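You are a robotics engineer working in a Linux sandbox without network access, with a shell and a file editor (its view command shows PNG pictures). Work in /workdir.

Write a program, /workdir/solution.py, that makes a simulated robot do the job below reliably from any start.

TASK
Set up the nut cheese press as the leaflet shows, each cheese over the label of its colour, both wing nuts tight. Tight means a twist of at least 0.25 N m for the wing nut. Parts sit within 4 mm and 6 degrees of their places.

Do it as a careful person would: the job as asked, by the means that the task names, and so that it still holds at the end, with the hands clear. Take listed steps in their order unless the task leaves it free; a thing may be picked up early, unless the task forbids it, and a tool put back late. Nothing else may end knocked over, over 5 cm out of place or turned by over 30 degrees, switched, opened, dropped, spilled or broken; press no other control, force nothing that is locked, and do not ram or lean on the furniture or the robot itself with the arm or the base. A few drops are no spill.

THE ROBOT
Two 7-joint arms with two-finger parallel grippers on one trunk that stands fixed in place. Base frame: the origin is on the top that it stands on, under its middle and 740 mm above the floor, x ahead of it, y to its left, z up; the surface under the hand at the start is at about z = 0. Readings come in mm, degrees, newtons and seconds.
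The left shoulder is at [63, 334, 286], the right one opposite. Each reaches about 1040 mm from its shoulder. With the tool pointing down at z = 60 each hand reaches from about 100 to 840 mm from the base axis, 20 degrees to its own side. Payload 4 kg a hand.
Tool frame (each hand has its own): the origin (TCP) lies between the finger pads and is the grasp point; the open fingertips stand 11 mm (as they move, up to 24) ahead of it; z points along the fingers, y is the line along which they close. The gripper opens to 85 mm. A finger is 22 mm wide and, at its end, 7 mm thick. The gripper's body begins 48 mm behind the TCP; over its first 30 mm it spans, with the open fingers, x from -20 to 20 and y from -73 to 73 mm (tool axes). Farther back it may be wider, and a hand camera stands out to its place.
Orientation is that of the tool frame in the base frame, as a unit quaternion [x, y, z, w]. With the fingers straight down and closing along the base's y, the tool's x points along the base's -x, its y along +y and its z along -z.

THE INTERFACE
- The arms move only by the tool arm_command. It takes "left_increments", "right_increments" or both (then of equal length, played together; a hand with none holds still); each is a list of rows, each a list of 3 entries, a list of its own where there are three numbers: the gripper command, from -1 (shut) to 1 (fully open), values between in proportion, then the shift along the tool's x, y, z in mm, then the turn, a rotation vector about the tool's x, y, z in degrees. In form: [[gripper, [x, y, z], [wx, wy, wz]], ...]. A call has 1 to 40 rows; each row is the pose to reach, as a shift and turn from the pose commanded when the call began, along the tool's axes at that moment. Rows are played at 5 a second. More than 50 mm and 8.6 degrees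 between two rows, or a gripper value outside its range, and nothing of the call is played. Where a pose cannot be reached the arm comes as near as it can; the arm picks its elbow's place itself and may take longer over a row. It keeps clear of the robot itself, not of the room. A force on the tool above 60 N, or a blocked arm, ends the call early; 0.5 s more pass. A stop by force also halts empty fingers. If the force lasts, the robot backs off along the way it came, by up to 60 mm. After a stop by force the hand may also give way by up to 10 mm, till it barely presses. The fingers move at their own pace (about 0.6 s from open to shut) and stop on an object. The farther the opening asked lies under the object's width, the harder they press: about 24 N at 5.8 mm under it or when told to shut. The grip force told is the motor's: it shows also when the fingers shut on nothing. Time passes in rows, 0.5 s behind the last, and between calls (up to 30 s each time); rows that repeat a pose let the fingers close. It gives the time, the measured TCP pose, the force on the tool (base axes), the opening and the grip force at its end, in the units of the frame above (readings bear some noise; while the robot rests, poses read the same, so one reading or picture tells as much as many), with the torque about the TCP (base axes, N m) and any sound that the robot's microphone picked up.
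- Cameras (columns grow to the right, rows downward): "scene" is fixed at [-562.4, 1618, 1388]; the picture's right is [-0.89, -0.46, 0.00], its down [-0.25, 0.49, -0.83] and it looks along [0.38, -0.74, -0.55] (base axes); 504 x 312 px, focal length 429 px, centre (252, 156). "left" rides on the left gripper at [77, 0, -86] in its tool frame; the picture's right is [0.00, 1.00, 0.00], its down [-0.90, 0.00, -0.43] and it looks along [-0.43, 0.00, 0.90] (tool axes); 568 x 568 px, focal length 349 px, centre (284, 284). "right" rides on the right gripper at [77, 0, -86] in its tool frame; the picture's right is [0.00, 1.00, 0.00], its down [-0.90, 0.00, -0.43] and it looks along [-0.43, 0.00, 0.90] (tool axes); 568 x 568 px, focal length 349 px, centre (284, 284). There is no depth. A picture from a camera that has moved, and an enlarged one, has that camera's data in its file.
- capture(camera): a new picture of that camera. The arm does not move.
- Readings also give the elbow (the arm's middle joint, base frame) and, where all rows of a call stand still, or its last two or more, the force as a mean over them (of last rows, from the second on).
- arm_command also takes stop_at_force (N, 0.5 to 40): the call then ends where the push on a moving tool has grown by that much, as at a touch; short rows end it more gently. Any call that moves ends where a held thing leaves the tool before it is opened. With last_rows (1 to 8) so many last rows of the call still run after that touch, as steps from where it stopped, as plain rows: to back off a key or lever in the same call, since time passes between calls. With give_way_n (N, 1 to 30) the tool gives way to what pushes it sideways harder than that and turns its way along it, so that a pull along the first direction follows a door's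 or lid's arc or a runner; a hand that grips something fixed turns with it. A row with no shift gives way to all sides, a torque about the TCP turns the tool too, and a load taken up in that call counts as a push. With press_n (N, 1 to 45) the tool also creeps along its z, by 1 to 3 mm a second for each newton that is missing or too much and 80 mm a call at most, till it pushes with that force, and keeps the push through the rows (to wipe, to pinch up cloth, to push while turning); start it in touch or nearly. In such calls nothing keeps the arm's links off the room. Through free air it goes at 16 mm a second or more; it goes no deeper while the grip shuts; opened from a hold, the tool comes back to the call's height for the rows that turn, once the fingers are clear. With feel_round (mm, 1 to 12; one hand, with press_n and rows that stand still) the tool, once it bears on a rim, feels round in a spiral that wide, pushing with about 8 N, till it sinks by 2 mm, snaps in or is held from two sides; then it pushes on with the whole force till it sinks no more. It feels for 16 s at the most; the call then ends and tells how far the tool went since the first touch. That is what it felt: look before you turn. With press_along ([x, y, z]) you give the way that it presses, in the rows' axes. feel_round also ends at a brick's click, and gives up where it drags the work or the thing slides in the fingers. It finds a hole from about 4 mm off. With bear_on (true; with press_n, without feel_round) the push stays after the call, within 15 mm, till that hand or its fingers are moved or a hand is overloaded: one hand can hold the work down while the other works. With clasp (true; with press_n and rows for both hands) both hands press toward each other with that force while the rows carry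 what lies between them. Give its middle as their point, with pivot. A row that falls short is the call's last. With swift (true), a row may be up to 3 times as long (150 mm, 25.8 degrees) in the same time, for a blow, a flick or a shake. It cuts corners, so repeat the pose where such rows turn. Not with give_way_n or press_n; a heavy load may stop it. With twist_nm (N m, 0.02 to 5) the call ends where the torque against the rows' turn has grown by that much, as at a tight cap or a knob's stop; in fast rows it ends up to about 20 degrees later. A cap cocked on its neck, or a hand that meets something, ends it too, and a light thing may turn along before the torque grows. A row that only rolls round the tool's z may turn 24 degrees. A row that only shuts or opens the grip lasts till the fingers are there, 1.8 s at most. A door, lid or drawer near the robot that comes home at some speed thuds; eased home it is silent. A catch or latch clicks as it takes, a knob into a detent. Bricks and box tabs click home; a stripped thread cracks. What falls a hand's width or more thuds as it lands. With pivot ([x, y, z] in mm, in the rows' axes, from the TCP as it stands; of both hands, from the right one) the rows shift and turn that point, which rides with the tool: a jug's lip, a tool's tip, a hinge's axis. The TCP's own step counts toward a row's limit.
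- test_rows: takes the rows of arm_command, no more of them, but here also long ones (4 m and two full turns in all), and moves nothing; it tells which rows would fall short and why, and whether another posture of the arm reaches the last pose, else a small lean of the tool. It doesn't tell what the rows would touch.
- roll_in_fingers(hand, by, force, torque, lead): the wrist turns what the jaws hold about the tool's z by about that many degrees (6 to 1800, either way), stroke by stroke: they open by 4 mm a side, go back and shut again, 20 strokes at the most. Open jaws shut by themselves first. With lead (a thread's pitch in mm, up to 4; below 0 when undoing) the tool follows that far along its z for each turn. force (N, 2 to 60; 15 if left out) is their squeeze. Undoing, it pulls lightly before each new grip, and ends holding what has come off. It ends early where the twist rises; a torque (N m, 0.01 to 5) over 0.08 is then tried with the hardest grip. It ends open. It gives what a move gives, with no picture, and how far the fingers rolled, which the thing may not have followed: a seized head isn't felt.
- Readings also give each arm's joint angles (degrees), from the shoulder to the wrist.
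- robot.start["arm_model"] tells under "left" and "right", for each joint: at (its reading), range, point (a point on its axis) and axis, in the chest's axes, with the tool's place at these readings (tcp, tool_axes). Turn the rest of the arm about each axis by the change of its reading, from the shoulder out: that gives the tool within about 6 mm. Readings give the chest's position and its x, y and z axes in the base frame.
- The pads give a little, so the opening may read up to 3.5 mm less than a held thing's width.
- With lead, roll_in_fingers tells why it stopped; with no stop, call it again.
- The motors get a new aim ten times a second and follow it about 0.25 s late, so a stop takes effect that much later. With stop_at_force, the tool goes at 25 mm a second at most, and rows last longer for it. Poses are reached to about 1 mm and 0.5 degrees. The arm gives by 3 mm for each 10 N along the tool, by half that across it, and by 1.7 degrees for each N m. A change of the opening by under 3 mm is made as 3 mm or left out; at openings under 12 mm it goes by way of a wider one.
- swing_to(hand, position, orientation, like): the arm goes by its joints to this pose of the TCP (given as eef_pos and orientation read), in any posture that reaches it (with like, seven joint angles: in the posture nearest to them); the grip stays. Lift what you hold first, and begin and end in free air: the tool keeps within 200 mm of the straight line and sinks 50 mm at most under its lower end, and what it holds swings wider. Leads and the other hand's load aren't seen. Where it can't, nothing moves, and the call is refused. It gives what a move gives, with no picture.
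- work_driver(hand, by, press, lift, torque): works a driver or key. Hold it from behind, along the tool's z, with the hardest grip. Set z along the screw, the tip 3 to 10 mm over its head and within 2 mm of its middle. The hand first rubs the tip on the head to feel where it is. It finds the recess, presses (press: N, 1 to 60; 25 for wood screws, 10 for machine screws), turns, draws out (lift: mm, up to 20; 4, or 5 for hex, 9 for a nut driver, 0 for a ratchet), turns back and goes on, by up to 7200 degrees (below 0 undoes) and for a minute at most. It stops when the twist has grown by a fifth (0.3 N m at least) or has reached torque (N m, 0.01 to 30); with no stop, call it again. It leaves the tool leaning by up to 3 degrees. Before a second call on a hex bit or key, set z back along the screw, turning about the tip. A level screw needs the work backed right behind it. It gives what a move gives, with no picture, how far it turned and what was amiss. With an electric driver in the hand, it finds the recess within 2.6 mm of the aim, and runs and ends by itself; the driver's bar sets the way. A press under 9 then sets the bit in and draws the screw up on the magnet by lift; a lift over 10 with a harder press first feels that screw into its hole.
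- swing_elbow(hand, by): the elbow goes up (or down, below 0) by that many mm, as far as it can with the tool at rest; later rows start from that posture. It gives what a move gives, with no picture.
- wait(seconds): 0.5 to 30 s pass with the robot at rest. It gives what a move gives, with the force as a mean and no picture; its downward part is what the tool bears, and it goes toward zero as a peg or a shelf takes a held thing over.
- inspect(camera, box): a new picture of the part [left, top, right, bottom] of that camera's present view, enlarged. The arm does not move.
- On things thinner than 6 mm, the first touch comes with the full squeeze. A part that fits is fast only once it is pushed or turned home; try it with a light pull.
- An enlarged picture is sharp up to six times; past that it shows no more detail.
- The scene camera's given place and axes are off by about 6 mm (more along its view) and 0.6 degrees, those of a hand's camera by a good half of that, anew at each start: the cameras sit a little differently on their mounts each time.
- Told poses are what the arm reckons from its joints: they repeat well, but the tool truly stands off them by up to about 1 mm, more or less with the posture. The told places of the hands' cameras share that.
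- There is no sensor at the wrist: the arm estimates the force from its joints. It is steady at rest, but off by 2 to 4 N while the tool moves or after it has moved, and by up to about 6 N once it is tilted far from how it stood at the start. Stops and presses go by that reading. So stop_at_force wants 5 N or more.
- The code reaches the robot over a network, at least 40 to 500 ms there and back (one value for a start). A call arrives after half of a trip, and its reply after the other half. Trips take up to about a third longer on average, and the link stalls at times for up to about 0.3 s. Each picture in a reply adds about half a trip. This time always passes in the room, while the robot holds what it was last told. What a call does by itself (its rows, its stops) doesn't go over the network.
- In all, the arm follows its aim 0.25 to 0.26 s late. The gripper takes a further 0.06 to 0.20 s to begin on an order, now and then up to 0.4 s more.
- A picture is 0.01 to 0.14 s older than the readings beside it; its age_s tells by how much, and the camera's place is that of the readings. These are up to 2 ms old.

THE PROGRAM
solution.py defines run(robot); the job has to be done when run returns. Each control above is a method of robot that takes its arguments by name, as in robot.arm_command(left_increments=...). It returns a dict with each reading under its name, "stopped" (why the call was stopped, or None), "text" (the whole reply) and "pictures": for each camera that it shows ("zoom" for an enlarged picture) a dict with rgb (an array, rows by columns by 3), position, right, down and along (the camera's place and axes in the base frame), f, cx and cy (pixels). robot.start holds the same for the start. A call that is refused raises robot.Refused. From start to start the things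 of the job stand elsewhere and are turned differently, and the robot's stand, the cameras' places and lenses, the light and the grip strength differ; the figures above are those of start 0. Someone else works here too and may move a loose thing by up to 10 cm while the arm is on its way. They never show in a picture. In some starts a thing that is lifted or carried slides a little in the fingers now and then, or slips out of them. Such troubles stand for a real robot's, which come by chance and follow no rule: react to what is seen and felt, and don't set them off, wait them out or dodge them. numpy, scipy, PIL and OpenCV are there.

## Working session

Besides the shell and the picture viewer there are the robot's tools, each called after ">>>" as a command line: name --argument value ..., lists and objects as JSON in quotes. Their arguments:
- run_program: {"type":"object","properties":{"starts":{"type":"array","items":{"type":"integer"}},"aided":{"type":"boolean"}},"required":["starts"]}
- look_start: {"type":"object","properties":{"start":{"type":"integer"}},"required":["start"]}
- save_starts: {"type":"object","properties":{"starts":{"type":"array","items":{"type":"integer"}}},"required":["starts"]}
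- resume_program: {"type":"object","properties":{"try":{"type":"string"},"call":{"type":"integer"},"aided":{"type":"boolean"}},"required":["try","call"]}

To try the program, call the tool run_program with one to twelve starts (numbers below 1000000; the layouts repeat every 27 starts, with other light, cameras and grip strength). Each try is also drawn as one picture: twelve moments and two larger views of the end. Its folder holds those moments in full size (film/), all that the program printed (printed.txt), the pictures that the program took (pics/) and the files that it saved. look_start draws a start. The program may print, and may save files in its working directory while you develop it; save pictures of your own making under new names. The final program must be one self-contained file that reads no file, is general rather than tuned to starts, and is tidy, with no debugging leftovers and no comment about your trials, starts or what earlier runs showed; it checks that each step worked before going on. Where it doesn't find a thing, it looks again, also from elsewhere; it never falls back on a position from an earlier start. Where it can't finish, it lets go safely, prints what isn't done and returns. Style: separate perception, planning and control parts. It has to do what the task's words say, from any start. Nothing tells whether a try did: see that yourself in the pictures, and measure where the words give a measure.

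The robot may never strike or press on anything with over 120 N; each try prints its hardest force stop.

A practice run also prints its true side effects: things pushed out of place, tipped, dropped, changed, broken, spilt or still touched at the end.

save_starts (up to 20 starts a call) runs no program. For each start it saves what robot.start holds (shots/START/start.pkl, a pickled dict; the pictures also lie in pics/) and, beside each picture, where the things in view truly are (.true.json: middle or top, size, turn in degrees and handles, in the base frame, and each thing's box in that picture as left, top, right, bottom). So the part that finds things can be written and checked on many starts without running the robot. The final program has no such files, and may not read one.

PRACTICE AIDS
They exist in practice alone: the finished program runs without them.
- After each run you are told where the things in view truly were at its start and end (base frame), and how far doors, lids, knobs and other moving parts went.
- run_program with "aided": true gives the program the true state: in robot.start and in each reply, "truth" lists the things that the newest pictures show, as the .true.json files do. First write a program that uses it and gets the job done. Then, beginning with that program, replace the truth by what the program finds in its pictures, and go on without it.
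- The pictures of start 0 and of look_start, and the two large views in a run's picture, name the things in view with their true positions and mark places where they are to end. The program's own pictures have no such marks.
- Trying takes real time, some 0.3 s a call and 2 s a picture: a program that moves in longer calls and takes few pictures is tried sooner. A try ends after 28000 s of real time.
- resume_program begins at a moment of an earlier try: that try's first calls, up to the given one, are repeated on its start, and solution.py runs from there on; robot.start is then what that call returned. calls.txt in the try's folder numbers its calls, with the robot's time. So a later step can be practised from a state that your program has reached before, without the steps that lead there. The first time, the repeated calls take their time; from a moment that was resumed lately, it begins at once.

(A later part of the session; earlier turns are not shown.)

```bash
cd /workdir; wc -l dev/src/*; cat dev/src/7_job.py
```

```text
   95 dev/src/1_geometry.py
  229 dev/src/2_shapes.py
  261 dev/src/3_perception.py
  350 dev/src/4_search.py
  305 dev/src/5_planning.py
  139 dev/src/6_control.py
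  504 dev/src/7_job.py
 1883 total


# =========================================================================================== job

class PressMoved(Mishap):
    """The press has to be found anew."""


class GiveUp(Exception):
    """The job cannot be finished."""


class Seat(collections.namedtuple('Seat', 'base place entry')):
    """Where a part goes: the part that it is aligned with, its place in that part's frame, and how far above
    that place it first meets its guide."""

    @property
    def pose(self):
        return levelled(self.base.pose @ rigid(self.place))


# Stances from which each hand surveys its side of the counter, further ones for what those don't show,
# the areas that it searches, and what it is to find there.
SURVEYS = {'left': [(450, -10, 280, 0, 0, 10), (270, -20, 200, 0, 0, -10), (410, 280, 265, 90, 0, 0),
                    (385, 290, 200, 170, 0, 0), (350, 280, 135, 250, 0, 0)],
           'right': [(420, -340, 265, 70, 0, 0), (420, -360, 265, 170, 0, 0), (380, -330, 195, 270, 0, 0),
                     (340, -320, 135, 200, 0, 0)]}
SECOND_LOOKS = {'left': [(440, 380, 220, 200, 0, 0), (450, 170, 220, 120, 0, 0), (420, -40, 250, 60, 0, 0),
                         (260, 40, 230, 20, 0, 0)],
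                'right': [(450, -440, 200, 150, 0, 0), (450, -220, 200, 230, 0, 0), (430, 0, 250, 290, 0, 0),
                          (260, -90, 230, 330, 0, 0)]}
AREAS = {'left': [(170, -180), (560, 480)], 'right': [(170, -570), (600, 200)]}
PARTS = {'left': [('drip pan', PAN, 1), ('slab', SLAB, 1), ('drain plate', PLATE, 3), ('mould', MOULD, 3)],
         'right': [('bar', BAR, 1), ('plunger', PLUNGER, 3), ('cheese', CHEESE, 3), ('spring', SPRING, 2),
                   ('wing nut', NUT, 2)]}

# Before a part goes on a rod it is held to one side, so that the camera sees the rod's end.
ASIDE = {BAR: (0, 34, 0), SPRING: (-8, 12, -8), NUT: (-8, 14, -8)}
NUT_START, PITCH = 153.7, 1.25
TWIST, PROOF_TWIST = 0.45, 0.35     # N m: to tighten a nut with, and to try it with afterwards


class Job:
    def __init__(self, robot):
        self.left, self.right = Arm(robot, 'left'), Arm(robot, 'right')
        self.scene = Scene()
        self.labels, self.tight = None, []

    @property
    def slab(self):
        return self.scene.press[0]

    # ---- getting about

    def travel(self, arm, goal, opening=None):
        """Take the hand and its load to the goal."""
        other = self.right if arm is self.left else self.left
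        if abs(other.pose[1, 3] - goal[1, 3]) < 280 and abs(other.pose[1, 3]) < 370:
            self.park(other)
        if not arm.load:
            arm.unwind()
        opening = arm.opening if opening is None else opening
        extra = apply(inverse(arm.hold), arm.load.shape.skin) if arm.load else hand_points(round(opening))
        route = plan_route(self.scene.terrain(arm.load), arm.side, arm.aim, goal,
                           np.vstack([hand_points(round(arm.width)), extra]), arm.load is not None)
        stopped = arm.play(route, [arm.opening] * min(2, len(route) - 1) + [opening] * max(1, len(route) - 2))
        if stopped or (arm.load and not arm.holding):
            raise Mishap(stopped or f'the {arm.load.name} slipped out')
        if np.linalg.norm((arm.pose - goal)[:3, 3]) > 12:
            raise Mishap('the arm has fallen short')
        arm.raise_elbow()

    def look_from(self, arm, poses):
        """Views from the poses, or from as near to them as the hand gets."""
        views = []
        for pose in poses:
            try:
                self.travel(arm, pose, 85)
            except Mishap as mishap:
                self.recover(mishap)
            views.append(arm.look())
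        return views

    def park(self, arm):
        yaw = np.clip(arm.yaw, 60, 300)
        self.travel(arm, hand_pose((420, 380 * np.sign(SHOULDERS[arm.side][1]), 230, yaw, 0, 0)))

    def arm_for(self, thing):
        """The arm whose side the thing belongs to, unless it lies too far over on the other."""
        on_the_left = any(shape is thing.shape for _, shape, _ in PARTS['left'])
        return self.left if thing.middle[1] > (-150 if on_the_left else 170) else self.right

    # ---- finding things

    def survey(self):
        """Find all the parts and read the labels."""
        middle_views = []
        for arm, shapes in ((self.left, (PLATE, MOULD)), (self.right, (CHEESE, PLUNGER))):
            area, views = AREAS[arm.side], self.look_from(arm, map(hand_pose, SURVEYS[arm.side]))
            arm.mount = calibrate(views[-4:], shapes, area)
            for view in views:
                view.set_mount(arm.mount)
            middle_views = middle_views or views[:2]
            self.scene.add_tray(views, (370, 300 * np.sign(SHOULDERS[arm.side][1])) + np.array([[-90], [90]]),
                                with_rails=arm is self.right)
            for thorough in (False, True):
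                missing = [name for name, shape, count in PARTS[arm.side] if not self.scene.discover(
                    name, shape, count, views + middle_views * (shape is SPRING), area, thorough)]
                if missing and not thorough:
                    views = views[-2:] + self.look_from(arm, map(hand_pose, SECOND_LOOKS[arm.side]))
            if missing:
                raise GiveUp(f'I cannot find every {missing[0]}')
        self.scene.press = self.scene.all(SLAB)
        self.labels = read_labels(self.slab, middle_views[1:], [])
        if self.labels is None:
            fronts = [hand_pose((*self.slab.middle[:2] - (75, aside), 190, 20, 0, -10)) for aside in (-50, 50)]
            self.labels = read_labels(self.slab, self.look_from(self.left, fronts), self.scene.besides(self.slab))
        log('labels', self.labels, [t.tint for t in self.scene.all(CHEESE)])  #DEV
        if self.labels is None:
            raise GiveUp('I cannot read the labels')

    def outlooks(self, thing):
        """Views in which to search for a thing, each set with the area to search; from near at first, then all over."""
        for height, reach in ((150, 120), (250, 240)):
            arm = self.arm_for(thing)
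            poses = viewpoints(self.scene.terrain(), arm.side, thing.middle, thing.middle[2] / 3 + height, arm.yaw)
            if poses:
                yield self.look_from(arm, poses), thing.middle[:2] + np.array([[-reach], [reach]])
        for arm in sorted((self.left, self.right), key=lambda arm: arm is not self.arm_for(thing)):
            for stance in SECOND_LOOKS[arm.side]:
                poses = viewpoints(self.scene.terrain(), arm.side, stance[:2], stance[2], arm.yaw)
                if poses:
                    yield self.look_from(arm, poses), stance[:2] + np.array([[-160], [160]])

    def relocate(self, thing, seat=None):
        """Look for a thing that is not where it was; tell whether it turns out to sit on the seat."""
        for views, area in self.outlooks(thing):
            if seat and self.scene.sits(thing, seat.pose, views):
                return True
            if self.scene.seek(thing, views, area):
                return False
        raise GiveUp(f'I have lost the {thing.name}')

    def sight_rods(self, arm):
        """Correct the place and the turn of the press from a near view of each rod's end."""
        def over(rod):
            return hand_pose((*apply(self.slab.pose, (rod, 0, ROD_TOP + 40)), np.clip(arm.yaw, 90, 270), 0, 0))

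        for _ in range(2):
            if all(self.scene.follow_rod(*self.look_from(arm, [over(rod)])) for rod in RODS[::-1]):
                break
            self.relocate(self.slab)

    def sight(self, seat, part, view):
        """Correct the place of the seat from a picture of it; a long part in the hand hides too much for fine work.

        The part that bears the seat has some play, so the aim is drawn a little toward its due place on the slab.
        """
        if part.shape in ASIDE and self.scene.follow_rod(view):
            return
        slab_seen = self.scene.follow(self.slab, [view], trust=3 * (part.shape in (PAN, BAR)))
        due = seat.pose
        if seat.base is not self.slab and self.scene.follow(seat.base, [view]):
            pull = 0.7 * slab_seen * (due - seat.pose)[:3, 3]
            self.scene.move(self.slab, shifted(self.slab.pose, unit(pull) * min(np.linalg.norm(pull), 0.8)))
        elif not slab_seen:
            raise PressMoved('the press is not where it was')

    # ---- taking and placing

    def take(self, arm, part, grip, destinations):
        """Grasp the part so that it can be let go at one of the destinations; tell whether there is room for that."""
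        for _ in range(4):
            terrain = ROOM if part in self.scene.press else self.scene.terrain(part)
            tool = plan_grasp(terrain, arm.side, part, grip, destinations, arm.yaw)
            if tool is None:
                return False
            hold, before = inverse(part.pose) @ tool, part.middle
            self.travel(arm, shifted(tool, max(60, part.shape.radius) * UP), grip.approach)
            view = arm.look()
            if not self.scene.follow(part, [view]):
                raise (PressMoved if part in self.scene.press else Mishap)(f'the {part.name} is not where it was')
            strays = self.scene.strays(view)
            for stray in strays:
                self.relocate(stray)
            if not strays and np.linalg.norm(part.middle - before) < 3:
                break
        else:
            raise Mishap('things do not stay in their places')
        tool = part.pose @ hold
        gap = (tool - arm.pose)[:3, 3]
        arm.play(arm.line(nudged(arm.aim, gap + 26 * UP, turn_of(tool @ inverse(arm.pose))[2] * UP)))
        gap = (tool - arm.pose)[:3, 3]
        if arm.lower(-gap[2], gap[:2], step=5) and arm.pose[2, 3] > tool[2, 3] + 2:
            raise Mishap(f'the fingers met something at the {part.name}')
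        if not arm.close_on(part, grip):
            raise Mishap(f'the fingers missed the {part.name}')
        return True

    def look_at_load(self, arm):
        """See how the load sits in the fingers.  Returns the view."""
        part, view = arm.load, arm.look()
        if not arm.holding:
            raise Mishap(f'the {part.name} slipped out')
        seen = as_held(part, view, self.scene.besides(part))
        log('held', part.name, seen.fit, arm.pose[:3, :3].T @ (seen.middle - part.middle), turn_of(inverse(part.pose) @ seen.pose), truth_gap(seen))  #DEV
        if seen.fit < 0.3:
            raise Mishap(f'I cannot make out the {part.name} in the fingers')
        part.fit = seen.fit
        if seen.fit > GOOD_FIT:
            part.pose, arm.hold = seen.pose, inverse(seen.pose) @ arm.pose
        return view

    def carry(self, arm, seat):
        """Bring the load upright over its seat, and look at both."""
        part = arm.load
        for _ in range(3 if part.shape in ASIDE else 2):
            destination, yaw = self.release_pose(arm, part, seat), arm.yaw
            if part.shape is NUT:
                yaw = bearing(destination[:3, 3] - SHOULDERS[arm.side]) + 270
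            tool = plan_release(self.scene.terrain(part), arm.side, part.shape, arm.grip, destination, arm.hold, yaw)
            if tool is None:
                raise Mishap(f'the {part.name} cannot be set down as it is held')
            above = seat.pose[2, 3] + seat.entry + CLEARANCE - destination[2, 3]
            self.travel(arm, shifted(tool @ rigid(ASIDE.get(part.shape, (0, 0, 0))), above * UP))
            self.sight(seat, part, self.look_at_load(arm))
            if lean_of(part.pose) < (1.2 if part.shape is BAR else 2.5):
                break

    @staticmethod
    def release_pose(arm, part, seat):
        """Where the part is let go: one that goes into a mould when the fingers are just over the rim, a nut
        turned so that the wrist is free to go on by half a turn."""
        if part.shape is NUT:
            return rigid(seat.pose[:3, 3], (bearing(seat.pose[:3, 3] - SHOULDERS[arm.side]) + 90) * UP)
        if seat.base.shape is MOULD:
            grip = GRIPS[part.shape]
            tips = apply(arm.hold, hand_points(round(grip.width)))[:, 2].min() if arm.load else grip.tips[0]
            return shifted(seat.pose, max(0, seat.entry - tips + 1.5) * UP)
        return seat.pose

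    def align(self, arm, seat):
        """Bring the load from over its seat to just above the guide."""
        part = arm.load
        turn = wrapped(bearing(seat.pose[:3, 0]) - bearing(part.pose[:3, 0]), 180) * (part.shape in (PAN, BAR))
        for above in (CLEARANCE, 5)[part.shape not in ASIDE:]:
            arm.play(arm.line(nudged(arm.aim, (seat.pose - part.pose)[:3, 3] + (seat.entry + above) * UP, turn * UP), 20))
            turn = 0
        log('entry', (seat.pose - part.pose)[:3, 3], wrapped(bearing(seat.pose[:3, 0]) - bearing(part.pose[:3, 0]), 180))  #DEV

    @staticmethod
    def sink(arm, goal, step):
        """Lower the load gently to a pose right under it.  Returns by how much it has stopped short."""
        gap = (goal - arm.load.pose)[:3, 3]
        arm.lower(-gap[2], gap[:2], step)
        log('seat', arm.load.name, (goal - arm.load.pose)[:3, 3], arm.force)  #DEV
        return (arm.load.pose - goal)[2, 3]

    def insert(self, arm, seat, attempt):
        """Lower the load into its guide; tell whether it is in far enough to be let go.

        If it stops short it may have been pushed up in the fingers, so it is looked at and lowered once more.
        """
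        part, tolerance = arm.load, min(4, seat.entry / 2.4)

        def is_down():
            return (part.pose - self.release_pose(arm, part, seat))[2, 3] <= tolerance

        def depth():
            return seat.entry - (part.pose - seat.pose)[2, 3]

        for retry in range(2):
            goal = self.release_pose(arm, part, seat)
            self.sink(arm, shifted(goal, -2 * np.allclose(goal, seat.pose) * UP), 5 if seat.entry > 20 else 3)
            if not is_down() and not retry:
                self.look_at_load(arm)
            if is_down() or depth() < 3:
                break
        if not is_down() and attempt and part.shape is not CHEESE:
            arm.feel_in(10)
        return is_down() or depth() > 12

    def thread_bar(self, arm, seat, attempt):
        """Work the bar down the rods, keeping it level; tell whether it is far enough down to be let go.

        If an end stays on top of its rod, the next attempt is aimed a little to one side, turning about the other.
        """
        bar, goal, reach = arm.load, shifted(seat.pose, (seat.entry - 10) * UP), 3
        for _ in range(4):
            if self.sink(arm, goal, 4) > 4:
                arm.feel_in(8, reach)
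            self.look_at_load(arm)
            low, high = sorted(apply(bar.pose, grid(RODS, [0], [0])), key=lambda end: end[2])
            log('ends', low[2], high[2])  #DEV
            if not BAR_SEAT + 4 < high[2] < ROD_TOP - 5:
                break
            arm.play(arm.line(nudged(arm.aim, 0, righting(bar.pose), apply(inverse(arm.hold), BAR.middle))))
            goal, reach = shifted(bar.pose, (BAR_SEAT - 2 - bar.pose[2, 3]) * UP), 1.5
        if low[2] < ROD_TOP - 5 <= high[2]:
            turn = 0.45 * (attempt + 1) * (-1) ** attempt
            self.scene.move(self.slab, nudged(self.slab.pose, 0, turn * UP, apply(inverse(self.slab.pose), low)))
        return high[2] < ROD_TOP - 12

    def start_nut(self, arm, seat, attempt):
        """Set the nut on its rod and give it half a turn; tell whether the thread has taken."""
        self.sink(arm, shifted(seat.pose, -2 * UP), 3)
        if attempt > 1:
            arm.feel_in(8)
        turns = [nudged(arm.aim, 0, -turn * UP, inverse(arm.hold)[:3, 3]) for turn in np.linspace(7.5, 180, 24)]
        arm.play(turns, press_n=5, twist_nm=TWIST)
        return arm.tug()

    def put(self, arm, seat):
        """Put the load on its seat and let go.  One that does not show plainly in the fingers gets one attempt."""
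        part = arm.load
        engage = {BAR: self.thread_bar, NUT: self.start_nut}.get(part.shape, self.insert)
        for attempt in range(4):
            self.carry(arm, seat)
            self.align(arm, seat)
            if engage(arm, seat, attempt):
                return arm.let_go()
            if part.fit < GOOD_FIT:
                break
        raise Mishap(f'the {part.name} does not go on')

    def set_aside(self, arm, spots=None):
        """Stand the load on one of the spots, or on a free place nearby."""
        part, terrain = arm.load, self.scene.terrain(arm.load)
        for lift, spot in itertools.product((0, 4, 10), spots or free_spots(terrain, part)):
            tool = plan_release(terrain, arm.side, part.shape, arm.grip, shifted(spot, lift * UP), arm.hold, arm.yaw)
            if tool is not None:
                self.travel(arm, shifted(tool, CLEARANCE * UP))
                arm.lower(CLEARANCE + 3)
                return arm.let_go()
        raise Mishap(f'I find no place for the {part.name}')

    def back_off(self, arm):
        """After a mishap: get the hand free and empty."""
        if arm.holding and arm.load not in self.scene.press:
            with contextlib.suppress(Mishap):
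                return self.set_aside(arm)
            if arm.holding:
                arm.lower(arm.load.pose[2, 3])
        if arm.load:
            arm.let_go(30)
        else:
            arm.play(arm.line(shifted(arm.aim, 30 * UP), 15))

    def shift_aside(self, part):
        """Move a part to a free place; tell whether the fingers have room for that."""
        arm = self.arm_for(part)
        try:
            for part.pose, grip, spots in makeshifts(self.scene, arm.side, part):
                if self.take(arm, part, grip, spots):
                    self.look_at_load(arm)
                    self.set_aside(arm, spots)
                    return True
            return False
        except Mishap as mishap:
            self.recover(mishap)
            self.relocate(part)
            return True

    def make_room(self, part, seat):
        """Deal with a part that cannot be taken as it has to be held: if it would be but for its loose
        neighbours, move one of those, and else the part itself."""
        arm, neighbours = self.arm_for(part), self.scene.neighbours(part)
        hemmed_in = not tipped(part) and plan_grasp(self.scene.terrain(part, *neighbours), arm.side, part, GRIPS[part.shape],
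                                                    [self.release_pose(arm, part, seat)], arm.yaw) is not None
        if not any(map(self.shift_aside, [*neighbours, part] if hemmed_in else [part, *neighbours])):
            raise Mishap(f'the fingers have no room at the {part.name}')

    def attempt(self, part, seat, again):
        """One go at getting the part on its seat; tell whether it sits there.

        After a go that failed the part has to be looked for, and a long one may have pushed the press.
        """
        if again and self.relocate(part, part.shape is not NUT and seat):
            return True
        arm = self.arm_for(part)
        if part.shape is BAR or (again and part.shape is PAN):
            self.sight_rods(arm)
        if tipped(part) or not self.take(arm, part, GRIPS[part.shape], [self.release_pose(arm, part, seat)]):
            self.make_room(part, seat)
            return False
        self.put(arm, seat)
        return part.shape is NUT or self.scene.sits(part, seat.pose, [arm.look()])

    def install(self, part, seat):
        """Get the part on its seat, whatever befalls it on the way."""
        log('=====', part.name)  #DEV
        for attempt in range(10):
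            try:
                if self.attempt(part, seat, again=attempt > 0):
                    part.pose = part.pose if part.shape is NUT else seat.pose
                    return self.scene.press.append(part)
            except Mishap as mishap:
                self.recover(mishap)
        raise GiveUp(f'the {part.name} will not go into its place')

    def recover(self, mishap):
        print('Trying again:', mishap)
        log('MISHAP', mishap)  #DEV
        for arm in (self.left, self.right):
            if arm.load or arm.pose[2, 3] < 200:
                self.back_off(arm)
        if isinstance(mishap, PressMoved):
            self.relocate(self.slab)

    def install_each(self, shape, seats):
        """Fill the seats, each with the nearest loose part of the shape.  Returns the parts."""
        for seat in seats:
            loose = [thing for thing in self.scene.all(shape) if thing not in self.scene.press]
            self.install(min(loose, key=lambda thing: np.linalg.norm(thing.middle - seat.pose[:3, 3])), seat)
        return self.scene.press[-len(seats):]

    # ---- the wing nuts

    @staticmethod
    def regrip(arm, nut, turn_back=0, shift=(0, 0, 0)):
        """Open the fingers wider than the wings, turn back, and take hold of the nut again."""
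        arm.load = None
        arm.play([arm.aim] + arm.roll(-turn_back, 15, shift), GRIPS[NUT].release)
        arm.raise_elbow()
        if not arm.close_on(nut, GRIPS[NUT]):
            raise Mishap('the fingers missed the wing nut')

    def screw(self, nut, strokes):
        """Turn a nut down by so many half turns at the most; tell whether it has come tight.

        A hand that is off the rod's axis is dragged across by twice that much in a half turn, which shows
        how to centre it for the next.  A rise of the twist counts only if a slow turn in a fresh grip meets it too.
        """
        arm, drag, tight = self.right, np.zeros(3), False
        nut.pose = levelled(nut.pose)
        if not self.take(arm, nut, GRIPS[NUT], [nut.pose]):
            raise Mishap('the wing nut is out of reach')
        for _ in range(strokes):
            if wrist_turn(arm.aim, arm.side) < 150:
                self.regrip(arm, nut, 180, drag * (0.4, 0.4, 0))
            start, near_seat = arm.pose, nut.pose[2, 3] < NUT_START - 5
            by = min(180, wrist_turn(arm.aim, arm.side) - 90)
            log('nut', nut.pose[:3, 3], bearing(nut.pose[:3, 0]), drag)  #DEV
            resisted = arm.play(arm.roll(by, 7.5 if near_seat else 15, sink=PITCH * by / 360), twist_nm=TWIST)
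            drag = (arm.pose - start)[:3, 3] * (by > 150 and not resisted)
            if resisted:
                self.regrip(arm, nut)
                tight = 'torque' in (arm.play(arm.roll(15, 1.5), twist_nm=PROOF_TWIST) or '')
                if tight:
                    break
        arm.let_go()
        if tight and nut.pose[2, 3] > NUT_START - 3:
            raise Mishap('the wing nut sticks before it is down')
        return tight

    def tighten(self, nuts):
        """Turn the nuts down by turns, so that the bar stays level, till both are tight."""
        for strokes, nut in itertools.product((10, 8, 8, 8, 8), nuts):
            try:
                if nut not in self.tight and self.screw(nut, strokes):
                    self.tight.append(nut)
            except Mishap as mishap:
                self.recover(mishap)
        if len(self.tight) < len(nuts):
            raise GiveUp('a wing nut does not come tight')

    # ---- the leaflet's steps

    def assemble(self):
        self.survey()
        slab, cheeses = self.slab, matched(self.scene.all(CHEESE), self.labels)
        pan, = self.install_each(PAN, [Seat(slab, (0, 0, 19), 4.2)])
        plates = self.install_each(PLATE, [Seat(pan, (x, 0, 4.3), 3.3) for x in SLOTS])
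        moulds = self.install_each(MOULD, [Seat(plate, (0, 0, 8), 6) for plate in plates])
        for cheese, mould in zip(cheeses, moulds):
            self.install(cheese, Seat(mould, (0, 0, 6), 42))
        self.install_each(PLUNGER, [Seat(mould, (0, 0, 30), 18) for mould in moulds])
        self.install_each(BAR, [Seat(slab, (0, 0, BAR_SEAT), ROD_TOP - BAR_SEAT)])
        self.install_each(SPRING, [Seat(slab, (x, 0, 117), ROD_TOP - 117) for x in RODS])
        nuts = self.install_each(NUT, [Seat(slab, (x, 0, NUT_START), ROD_TOP - NUT_START) for x in RODS])
        self.tighten(nuts[::-1])

    def stand_clear(self):
        """Empty both hands, and then take them away from the work."""
        loaded = [arm for arm in (self.left, self.right) if arm.load]
        for step, arms in ((self.back_off, loaded), (self.park, (self.left, self.right))):
            for arm in arms:
                with contextlib.suppress(Mishap):
                    step(arm)

    def undone(self):
        loose = [thing.name for thing in self.scene.besides(*self.scene.press)] if self.labels is not None else ['all']
        return f'parts not in place: {", ".join(loose) or "none"}; wing nuts not tight: {2 - len(self.tight)}'


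def run(robot):
    job = Job(robot)
    try:
        job.assemble()
    except (GiveUp, Mishap) as reason:
        print(f'Not done, as {reason} ({job.undone()})')
    else:
        print('The press is set up, with both wing nuts tight.')
    job.stand_clear()
```

```bash
cd /workdir; cat dev/src/4_search.py; cat dev/build.py
```

```text
def overhead(views, xs, ys, height, colour):
    """The views laid on a level plane and summed up, as four maps: the two parts of the edge normal
    at twice its angle, the likeness to the colour, and how many views show the spot."""
    plane = grid(xs, ys, [height]).reshape(len(xs), len(ys), 3)
    maps = np.zeros((4, len(xs), len(ys)), np.float32)
    for view in views:
        pixels = view.project(plane)
        blur = max(0.6, 0.5 * (xs[1] - xs[0]) * view.focal / (view.eye[2] - height))
        rgb = sample(cv2.GaussianBlur(view.rgb, (0, 0), blur), pixels)
        gx, gy = (cv2.Sobel(rgb, -1, 1 - dy, dy, scale=1 / 8) for dy in (1, 0))
        xx, xy, yy = (np.einsum('ijk,ijk->ij', a, b) / 3 for a, b in ((gx, gx), (gx, gy), (gy, gy)))
        norm = xx + yy + (2 + 0.025 * rgb[..., 1]) ** 2
        shown = cv2.erode(sample(view.clear, pixels), np.ones((3, 3), np.uint8))
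        maps += shown * np.array([(xx - yy) / norm, 2 * xy / norm, likeness(sample(view.tints, pixels), colour),
                                  np.ones_like(norm)])
    return maps


def thinned(points, count):
    return points[np.unique(np.linspace(0, len(points) - 1, count).astype(int))]


def search(shape, views, area, rests):
    """Yield likely poses of the shape over the area (a pair of corners), the best first; it lies in one of the `rests`."""
    cell = np.clip(shape.radius / 20, 1.25, 4)
    rim = int(np.linalg.norm(shape.skin, axis=1).max() / cell) + 2
    xs, ys = (np.arange(low - rim * cell, high + rim * cell, cell) for low, high in np.transpose(area))
    maps = functools.lru_cache(None)(lambda level: overhead(views, xs, ys, level * 2 * cell, shape.colour))

    def maps_at(point):
        i, j = rim + np.round(point[:2] / cell).astype(int)
        return maps(round(point[2] / 2 / cell))[:, i:i + len(xs) - 2 * rim, j:j + len(ys) - 2 * rim]

    def score(pose, edges):
        flat = unit(edges[:, 3:] @ pose[:2, :3].T)
        weights = evenly(flat)
        match, cover = 0, 0.4 * float(weights.sum())
        for point, (x, y), weight in zip(apply(pose, edges[:, :3]), flat.tolist(), weights.tolist()):
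            cos, sin, _, shown = maps_at(point)
            match, cover = match + weight * (y * y - x * x) * cos - weight * 2 * x * y * sin, cover + weight * shown
        alike, shown = sum(maps_at(point)[2:] for point in apply(pose, thinned(shape.paint, 10)))
        return match / cover * (0.15 + alike / (shown + 2))

    poses, best, which = [], 0, 0
    for rest in rests:
        above = rest[:3, 3] + 1000 * UP
        points, tangents = shape.edges(apply(inverse(rest), above))
        seen = unhidden(apply(rest, points), above, [Thing('', shape, rest)]) & (np.abs(tangents @ rest[2, :3]) < 0.9)
        edges = thinned(np.hstack([points, tangents])[seen], 48)
        period = shape.symmetry if abs(rest[2, 2]) > 0.9 else 360
        for yaw in np.arange(0, period or 1, np.degrees(1.5 * cell / shape.radius)):
            poses.append(rigid(turn=yaw * UP) @ rest)
            scores = score(poses[-1], edges)
            best, which = np.maximum(best, scores), np.where(scores > best, len(poses) - 1, which)
    while best.max() > 0.08:
        i, j = np.unravel_index(np.argmax(best), best.shape)
        log('   peak', best[i, j], xs[rim + i], ys[rim + j])  #DEV
        yield shifted(poses[which[i, j]], (xs[rim + i], ys[rim + j], 0))
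        cv2.circle(best, (int(j), int(i)), int(14 / cell), 0, -1)


def candidates(name, shape, views, area, rests, others, count):
    """The likeliest things of the shape that lie on the free counter, clear of the others."""
    guesses = (Thing(name, shape, pose) for pose in search(shape, views, area, rests))
    return itertools.islice((guess for guess in guesses
                             if on_counter(guess) and not any(overlap(guess, other) for other in others)), count)


def tipped(thing):
    return lean_of(thing.pose) > 35


def slant_of(thing):
    """By how much the thing leans from the nearest way in which it can rest."""
    return min((lean_of(thing.pose) - lean_of(rest) for rest in thing.shape.rests), key=abs)


def freedom_of(thing):
    """How far a thing that was seen before may be off, as it rests on its support."""
    shows_turn = thing.shape.symmetry or 20 < lean_of(thing.pose) < 160
    turn = 25 if thing.shape is NUT else 250 / thing.shape.radius
    return leeway((2.5, 2.5, 0), (0, 0, turn if shows_turn else 0))


def settled(guess, views, others, freedom, guesses=None):
    """The guess fitted again and again, as long as its fit grows."""
    best = fitted(guess, views, others, freedom, guesses)
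    for _ in range(2):
        if 0.25 < best.fit < 0.6:
            best = max(best, fitted(best, views, others, freedom), key=lambda thing: thing.fit)
    return best


def overlap(thing, other):
    """Whether the two would take up the same room."""
    first, second = sorted((thing, other), key=lambda t: t.shape.radius)
    skin = first.shape.skin[::5]
    local = apply(inverse(second.pose) @ first.pose, np.vstack([skin, (skin + first.shape.middle) / 2]))
    inside = np.all((local > second.shape.low + 3) & (local < second.shape.high - 3), axis=1)
    if second.shape is SLAB:
        inside &= local[:, 2] < 16
    elif not second.shape.symmetry:
        inside &= np.hypot(*local[:, :2].T) < second.shape.radius - 3
    return inside.mean() > 0.1


def same(thing, other):
    """Whether the thing is only the other seen again: in the same place, or a cheese of the same colour."""
    alike = thing.shape is other.shape is CHEESE and np.linalg.norm(thing.tint - other.tint) < 0.18
    return alike or overlap(thing, other)


def calibrate(views, shapes, area):
    """The camera's true seat on the hand, from views of a tray with three things of each of the shapes."""
    things = [thing for shape in shapes for thing in candidates('', shape, views, area, [rigid(TRAY_FLOOR * UP)], [], 3)]
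    refine(things, views, [], leeway((3, 3, 0)), (7, 5, 4, 3, 2, 1.5), leeway((1.5, 1.5, 4), 0.3))
    things = [thing for thing in things if thing.fit > 0.3]
    refine(things, views, [], leeway((1, 1, 0)), (2, 1.5, 1, 1), leeway((0.7, 0.7, 2), 0.15))
    log('mount', views[0].mount[:3, 3], turn_of(views[0].mount), [round(t.fit, 2) for t in things])  #DEV
    return views[0].mount


def read_labels(slab, views, others):
    """The tints of the three labels on the slab's side, in the order of SLOTS; None if they don't show."""
    for side in (-1, 1):
        patches = [apply(slab.pose, grid(slot + np.array([-19, -17, 17, 19]), [52 * side], (9, 12, 15)))
                   for slot in SLOTS]
        tints = [tints_at(patch, views, [slab, *others]) for patch in patches]
        if min(map(len, tints)) >= 6:
            tints = np.array([np.median(tint, axis=0) for tint in tints])
            if np.ptp(tints, axis=0).max() > 0.25:
                return tints
    return None


def matched(cheeses, labels):
    """The cheeses in the order of the labels that are nearest to their tints."""
    _, order = linear_sum_assignment([[((label - cheese.tint) ** 2).sum() for cheese in cheeses] for label in labels])
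    return [cheeses[k] for k in order]


class Terrain:
    """A map of the heights of the things on the counter and of what stands behind and beside them."""
    CELL, CORNER, SIZE = 1.5, np.array([0.0, -780.0]), (540, 1000)

    def __init__(self, things):
        x, y = np.indices(self.SIZE) * self.CELL + self.CORNER[:, None, None]
        leaflet = np.clip((x - 528) * np.tan(np.radians(60)), 0, 280) * ((y > -262) & (y < 200))
        jars = 150 * (np.hypot(x - 665, np.maximum(y + 490, 0)) < 63)
        kitchen_roll, cloth, wall = 240 * (np.hypot(x - 660, y - 370) < 70), 40 * (y < -565), 300 * (x > 720)
        self.heights = np.max([leaflet, jars, kitchen_roll, cloth, wall], axis=0).astype(np.float32)
        for thing in things:
            points = apply(thing.pose, thing.shape.fine_skin)
            np.maximum.at(self.heights, self.cells(points), points[:, 2])
        self.widened = {}

    def cells(self, points):
        return tuple(np.clip((points[:, :2] - self.CORNER) / self.CELL + 0.5, 0, np.array(self.SIZE) - 1).astype(int).T)

    def rise(self, points, margin):
        """How far the points would have to rise to clear all that stands within `margin` of them."""
        if margin not in self.widened:
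            size = 2 * round(margin / self.CELL) + 1
            self.widened[margin] = cv2.dilate(self.heights, cv2.getStructuringElement(cv2.MORPH_ELLIPSE, (size, size)))
        return (self.widened[margin][self.cells(points)] - points[:, 2]).max()


ROOM = Terrain([])


def on_counter(thing):
    """Whether the thing is on the free counter; the leaflet behind it bears drawings of all the parts."""
    return ROOM.rise(np.array([thing.middle * (1, 1, 0)]), 0) < 12


class Scene:
    """What is known of the things on the counter.  `press` lists the slab and the parts that sit on it."""

    def __init__(self):
        self.fixtures, self.things, self.press = [], [], []

    def all(self, shape):
        return [thing for thing in self.things if thing.shape is shape]

    def besides(self, *things):
        return [other for other in self.things if other not in things]

    def neighbours(self, part):
        """The loose things that stand close enough to the part to hinder the fingers, the nearest first."""
        skin = cKDTree(apply(part.pose, part.shape.skin)[:, :2])
        gaps = {other: skin.query(apply(other.pose, other.shape.skin)[:, :2])[0].min()
                for other in self.besides(part, *self.press)}
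        return sorted((other for other in gaps if gaps[other] < 45), key=gaps.get)

    def terrain(self, *without):
        return Terrain(self.fixtures + self.besides(*without))

    def floor_at(self, point):
        on_tray = any(thing.shape is TRAY and thing.contains([[*point[:2], 2]])[0] for thing in self.fixtures)
        return TRAY_FLOOR if on_tray else 0.0

    def add_tray(self, views, area, with_rails):
        for tray in candidates('tray', TRAY, views, area, [np.eye(4)], [], 1):
            tray = settled(tray, views, [], freedom_of(tray))
            log('tray', tray.fit, tray.pose[:3, 3], bearing(tray.pose[:3, 0]))  #DEV
            self.fixtures.append(tray)
            if with_rails:
                facing_away = rigid(tray.pose[:3, 3], wrapped(bearing(tray.pose[:3, 0]), 180) * UP)
                self.fixtures.append(Thing('rails', RAILS, facing_away))

    def find(self, name, shape, count, views, area, others):
        """Up to `count` things of the shape that stand upright in the area, clear of the others."""
        heights = (4, 12, 20) if shape is BAR else (0,) if shape is SLAB else (TRAY_FLOOR,)
        found = []
        for guess in candidates(name, shape, views, area, [rigid(z * UP) for z in heights], others, count + 5):
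            if sum(thing.credit > 0.58 for thing in found) == count:
                break
            if shape is BAR:
                trial = settled(guess, views, others, leeway((4, 4, 4), (18, 4, 2), guess.pose[:3, :3]))
            else:
                guess.pose[2, 3] = self.floor_at(guess.middle)
                trial = settled(guess, views, others, freedom_of(guess))
            log('find', name, trial.fit, trial.pose[:3, 3], turn_of(trial.pose), trial.credit)  #DEV
            rivals = [thing for thing in found if overlap(trial, thing)]
            if trial.credit > max([GOOD_FIT] + [rival.credit for rival in rivals]):
                found = [thing for thing in found if thing not in rivals] + [trial]
        return sorted(found, key=lambda thing: -thing.credit)[:count]

    def at_rest(self, guess, views, others):
        """The guess fitted as it lies flat on what is under it or, if that fits better, askew.

        It has to fit far better askew if there is nothing for it to lean on.
        """
        terrain, shape = Terrain(self.fixtures + others), guess.shape

        def rise(pose, margin=0):
            return terrain.rise(apply(pose, shape.skin), margin)

        def laid_flat(thing):
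            pose = nudged(thing.pose, 0, unit(righting(thing.pose)) * slant_of(thing), shape.middle)
            thing = Thing(thing.name, shape, shifted(pose, rise(pose) * UP))
            return fitted(thing, views, others, freedom_of(thing))

        slants = [(0, 0, -sink, *axis) for axis in ring(18, 0, 6) for sink in (0, 8)]
        askew = settled(guess, views, others, leeway(3, 9), slants)
        flat = max(map(laid_flat, (guess, askew)), key=lambda thing: thing.credit)
        propped = askew.middle[2] + rise(askew.pose) < flat.middle[2] + rise(flat.pose, 4.5) + 1
        supported = -5 < rise(askew.pose) < 12 or askew.credit > 0.6
        log('fallen', guess.name, guess.middle, askew.credit, askew.middle, lean_of(askew.pose), supported, 'flat', flat.credit, flat.middle, propped)  #DEV
        return askew if supported and askew.credit > flat.credit + (0.04 if propped else 0.15) else flat

    def find_fallen(self, name, shape, views, area, others):
        """A list of the one thing of the shape, if any, that lies in the area: upright, askew or tipped over,
        on the counter or on other things."""
        doubles = [other for other in others if other.shape is shape or {other.shape, shape} == {CHEESE, PLUNGER}]
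        tops = {round(apply(part.pose, part.shape.height * UP)[2]) for part in self.press[1:]}
        found = []
        for levels, rest in itertools.product(([2], [12, 23, 32, *tops]), shape.rests):
            guesses = list(candidates(name, shape, views, area, [shifted(rest, z * UP) for z in levels], doubles, 36))
            guesses[2:] = sorted(guesses[2:], key=lambda guess: -fitted(guess, views, others, leeway(3, 9), []).credit)
            for guess in guesses[:4]:
                trial = self.at_rest(guess, views, others)
                if trial.credit > GOOD_FIT and not any(same(trial, double) for double in doubles):
                    found.append(trial)
            if any(thing.credit > 0.65 for thing in found):
                break
        return sorted(found, key=lambda thing: thing.credit)[-1:]

    def discover(self, name, shape, count, views, area, thorough):
        """Add things of the shape till there are `count`; tell whether there are."""
        if len(self.all(shape)) < count:
            self.things += self.find(name, shape, count - len(self.all(shape)), views, area, self.things)
        for _ in range(thorough * (count - len(self.all(shape)))):
            self.things += self.find_fallen(name, shape, views, area, self.things)
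        return len(self.all(shape)) == count

    def move(self, thing, pose):
        """Set a thing's pose; the press moves as a whole, but does not turn with a nut."""
        motion = rigid((pose - thing.pose)[:3, 3]) if thing.shape is NUT else pose @ inverse(thing.pose)
        for other in self.press * (thing in self.press):
            other.pose = motion @ other.pose
        thing.pose = pose

    def follow(self, thing, views, trust=0):
        """Correct the pose of a thing that is about where it was, unless it seems off by less than `trust`;
        tell whether it is there.  One that was leaning may have settled since."""
        if abs(slant_of(thing)) > 4:
            seen = self.at_rest(thing, views, self.besides(thing))
        else:
            seen = fitted(thing, views, self.besides(thing), freedom_of(thing))
        log('follow', thing.name, seen.fit, seen.pose[:3, 3], seen.pose[:3, 3] - thing.pose[:3, 3], truth_gap(seen), bearing(seen.pose[:3, 0]))  #DEV
        if seen.fit > GOOD_FIT and np.linalg.norm(seen.middle - thing.middle) >= trust:
            self.move(thing, seen.pose)
        return seen.fit > GOOD_FIT

    def follow_rod(self, view):
        """Correct the place of the nearer rod, with the other kept on its line; tell whether the view shows it."""
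        slab = self.press[0]
        place = min(RODS, key=lambda x: np.linalg.norm(apply(slab.pose, (x, 0, 0)) - view.eye))
        rod = Thing('rod', ROD, slab.pose @ rigid((place, 0, 0)))
        seen = fitted(rod, [view], self.besides(slab), leeway((1.5, 1.5, 0)))
        log('rod', seen.fit, (seen.pose - rod.pose)[:3, 3], seen.pose[:3, 3])  #DEV
        if seen.fit > 0.35:
            along, across, _ = apply(inverse(rod.pose), seen.pose[:3, 3])
            turn = np.degrees(across / (2 * place))
            self.move(slab, nudged(slab.pose, along * slab.pose[:3, 0], turn * UP, (-place, 0, 0)))
        return seen.fit > 0.35

    def in_plain_view(self, thing, pose, view, share):
        """Whether the view would show the thing at this pose from above, with that share of its edges."""
        ghost = Thing(thing.name, thing.shape, pose)
        shown = len(visible_edges(ghost, view, self.besides(thing))[0]) / len(thing.shape.edges(1000 * UP)[0])
        return shown > share and unit(view.eye - ghost.middle)[2] > 0.5

    def strays(self, view):
        """The loose things that the view should show plainly, but doesn't."""
        strays = []
        for thing in self.besides(*self.press):
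            others, ghost = self.besides(thing), Thing(thing.name, thing.shape, thing.pose)
            large = thing.shape.radius > 20 * view.pixel_size(thing.middle)
            if large and self.in_plain_view(thing, thing.pose, view, 0.4):
                refine([ghost], [view], others, freedom_of(thing), (4, 2.5, 1.5, 1))
                if ghost.fit < 0.3 and fitted(thing, [view], others, freedom_of(thing)).fit < 0.3:
                    strays.append(thing)
                    log('stray', thing.name, ghost.fit, truth_gap(thing))  #DEV
        return strays

    def seek(self, thing, views, area):
        """Find a thing anew in the area; tell whether it is there."""
        if thing in self.press:
            found = self.find(thing.name, thing.shape, 1, views, area, self.besides(*self.press))
        else:
            found = self.find_fallen(thing.name, thing.shape, views, area, self.besides(thing))
        for seen in found:
            log('sought', thing.name, seen.fit, seen.middle, lean_of(seen.pose), truth_gap(seen))  #DEV
            turned_round = thing.shape.symmetry and seen.pose[:3, 0] @ thing.pose[:3, 0] < 0
            self.move(thing, seen.pose @ rigid(turn=180 * bool(turned_round) * UP))
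        return bool(found)

    def sits(self, part, pose, views):
        """Whether the views show the part at this pose."""
        views = [view for view in views if self.in_plain_view(part, pose, view, 0.28)]
        if not views:
            return False
        seen = fitted(Thing(part.name, part.shape, pose), views, self.besides(part), leeway(1.5, (1.5, 1.5, 1)))
        off = (seen.pose - pose)[:3, 3]
        log('check', part.name, seen.fit, off, lean_of(seen.pose), truth_gap(seen))  #DEV
        return seen.fit > 0.5 and np.hypot(*off[:2]) < 3.5 and abs(off[2]) < 2.8 and lean_of(seen.pose) < 5
import glob,sys
src=''.join(open(f).read() for f in sorted(glob.glob('/workdir/dev/src/[0-9]*.py')))
dev=src+open('/workdir/dev/harness.py').read()
open('/workdir/dev/press.py','w').write(dev)
final=''.join(l for l in src.splitlines(True) if not l.rstrip().endswith('#DEV'))
open('/workdir/dev/final.py','w').write(final)
if len(sys.argv)>1 and sys.argv[0].endswith('build.py'):
    open('/workdir/solution.py','w').write(final if sys.argv[1]=='final' else dev+''.join(open(f).read() for f in sys.argv[2:]))
```

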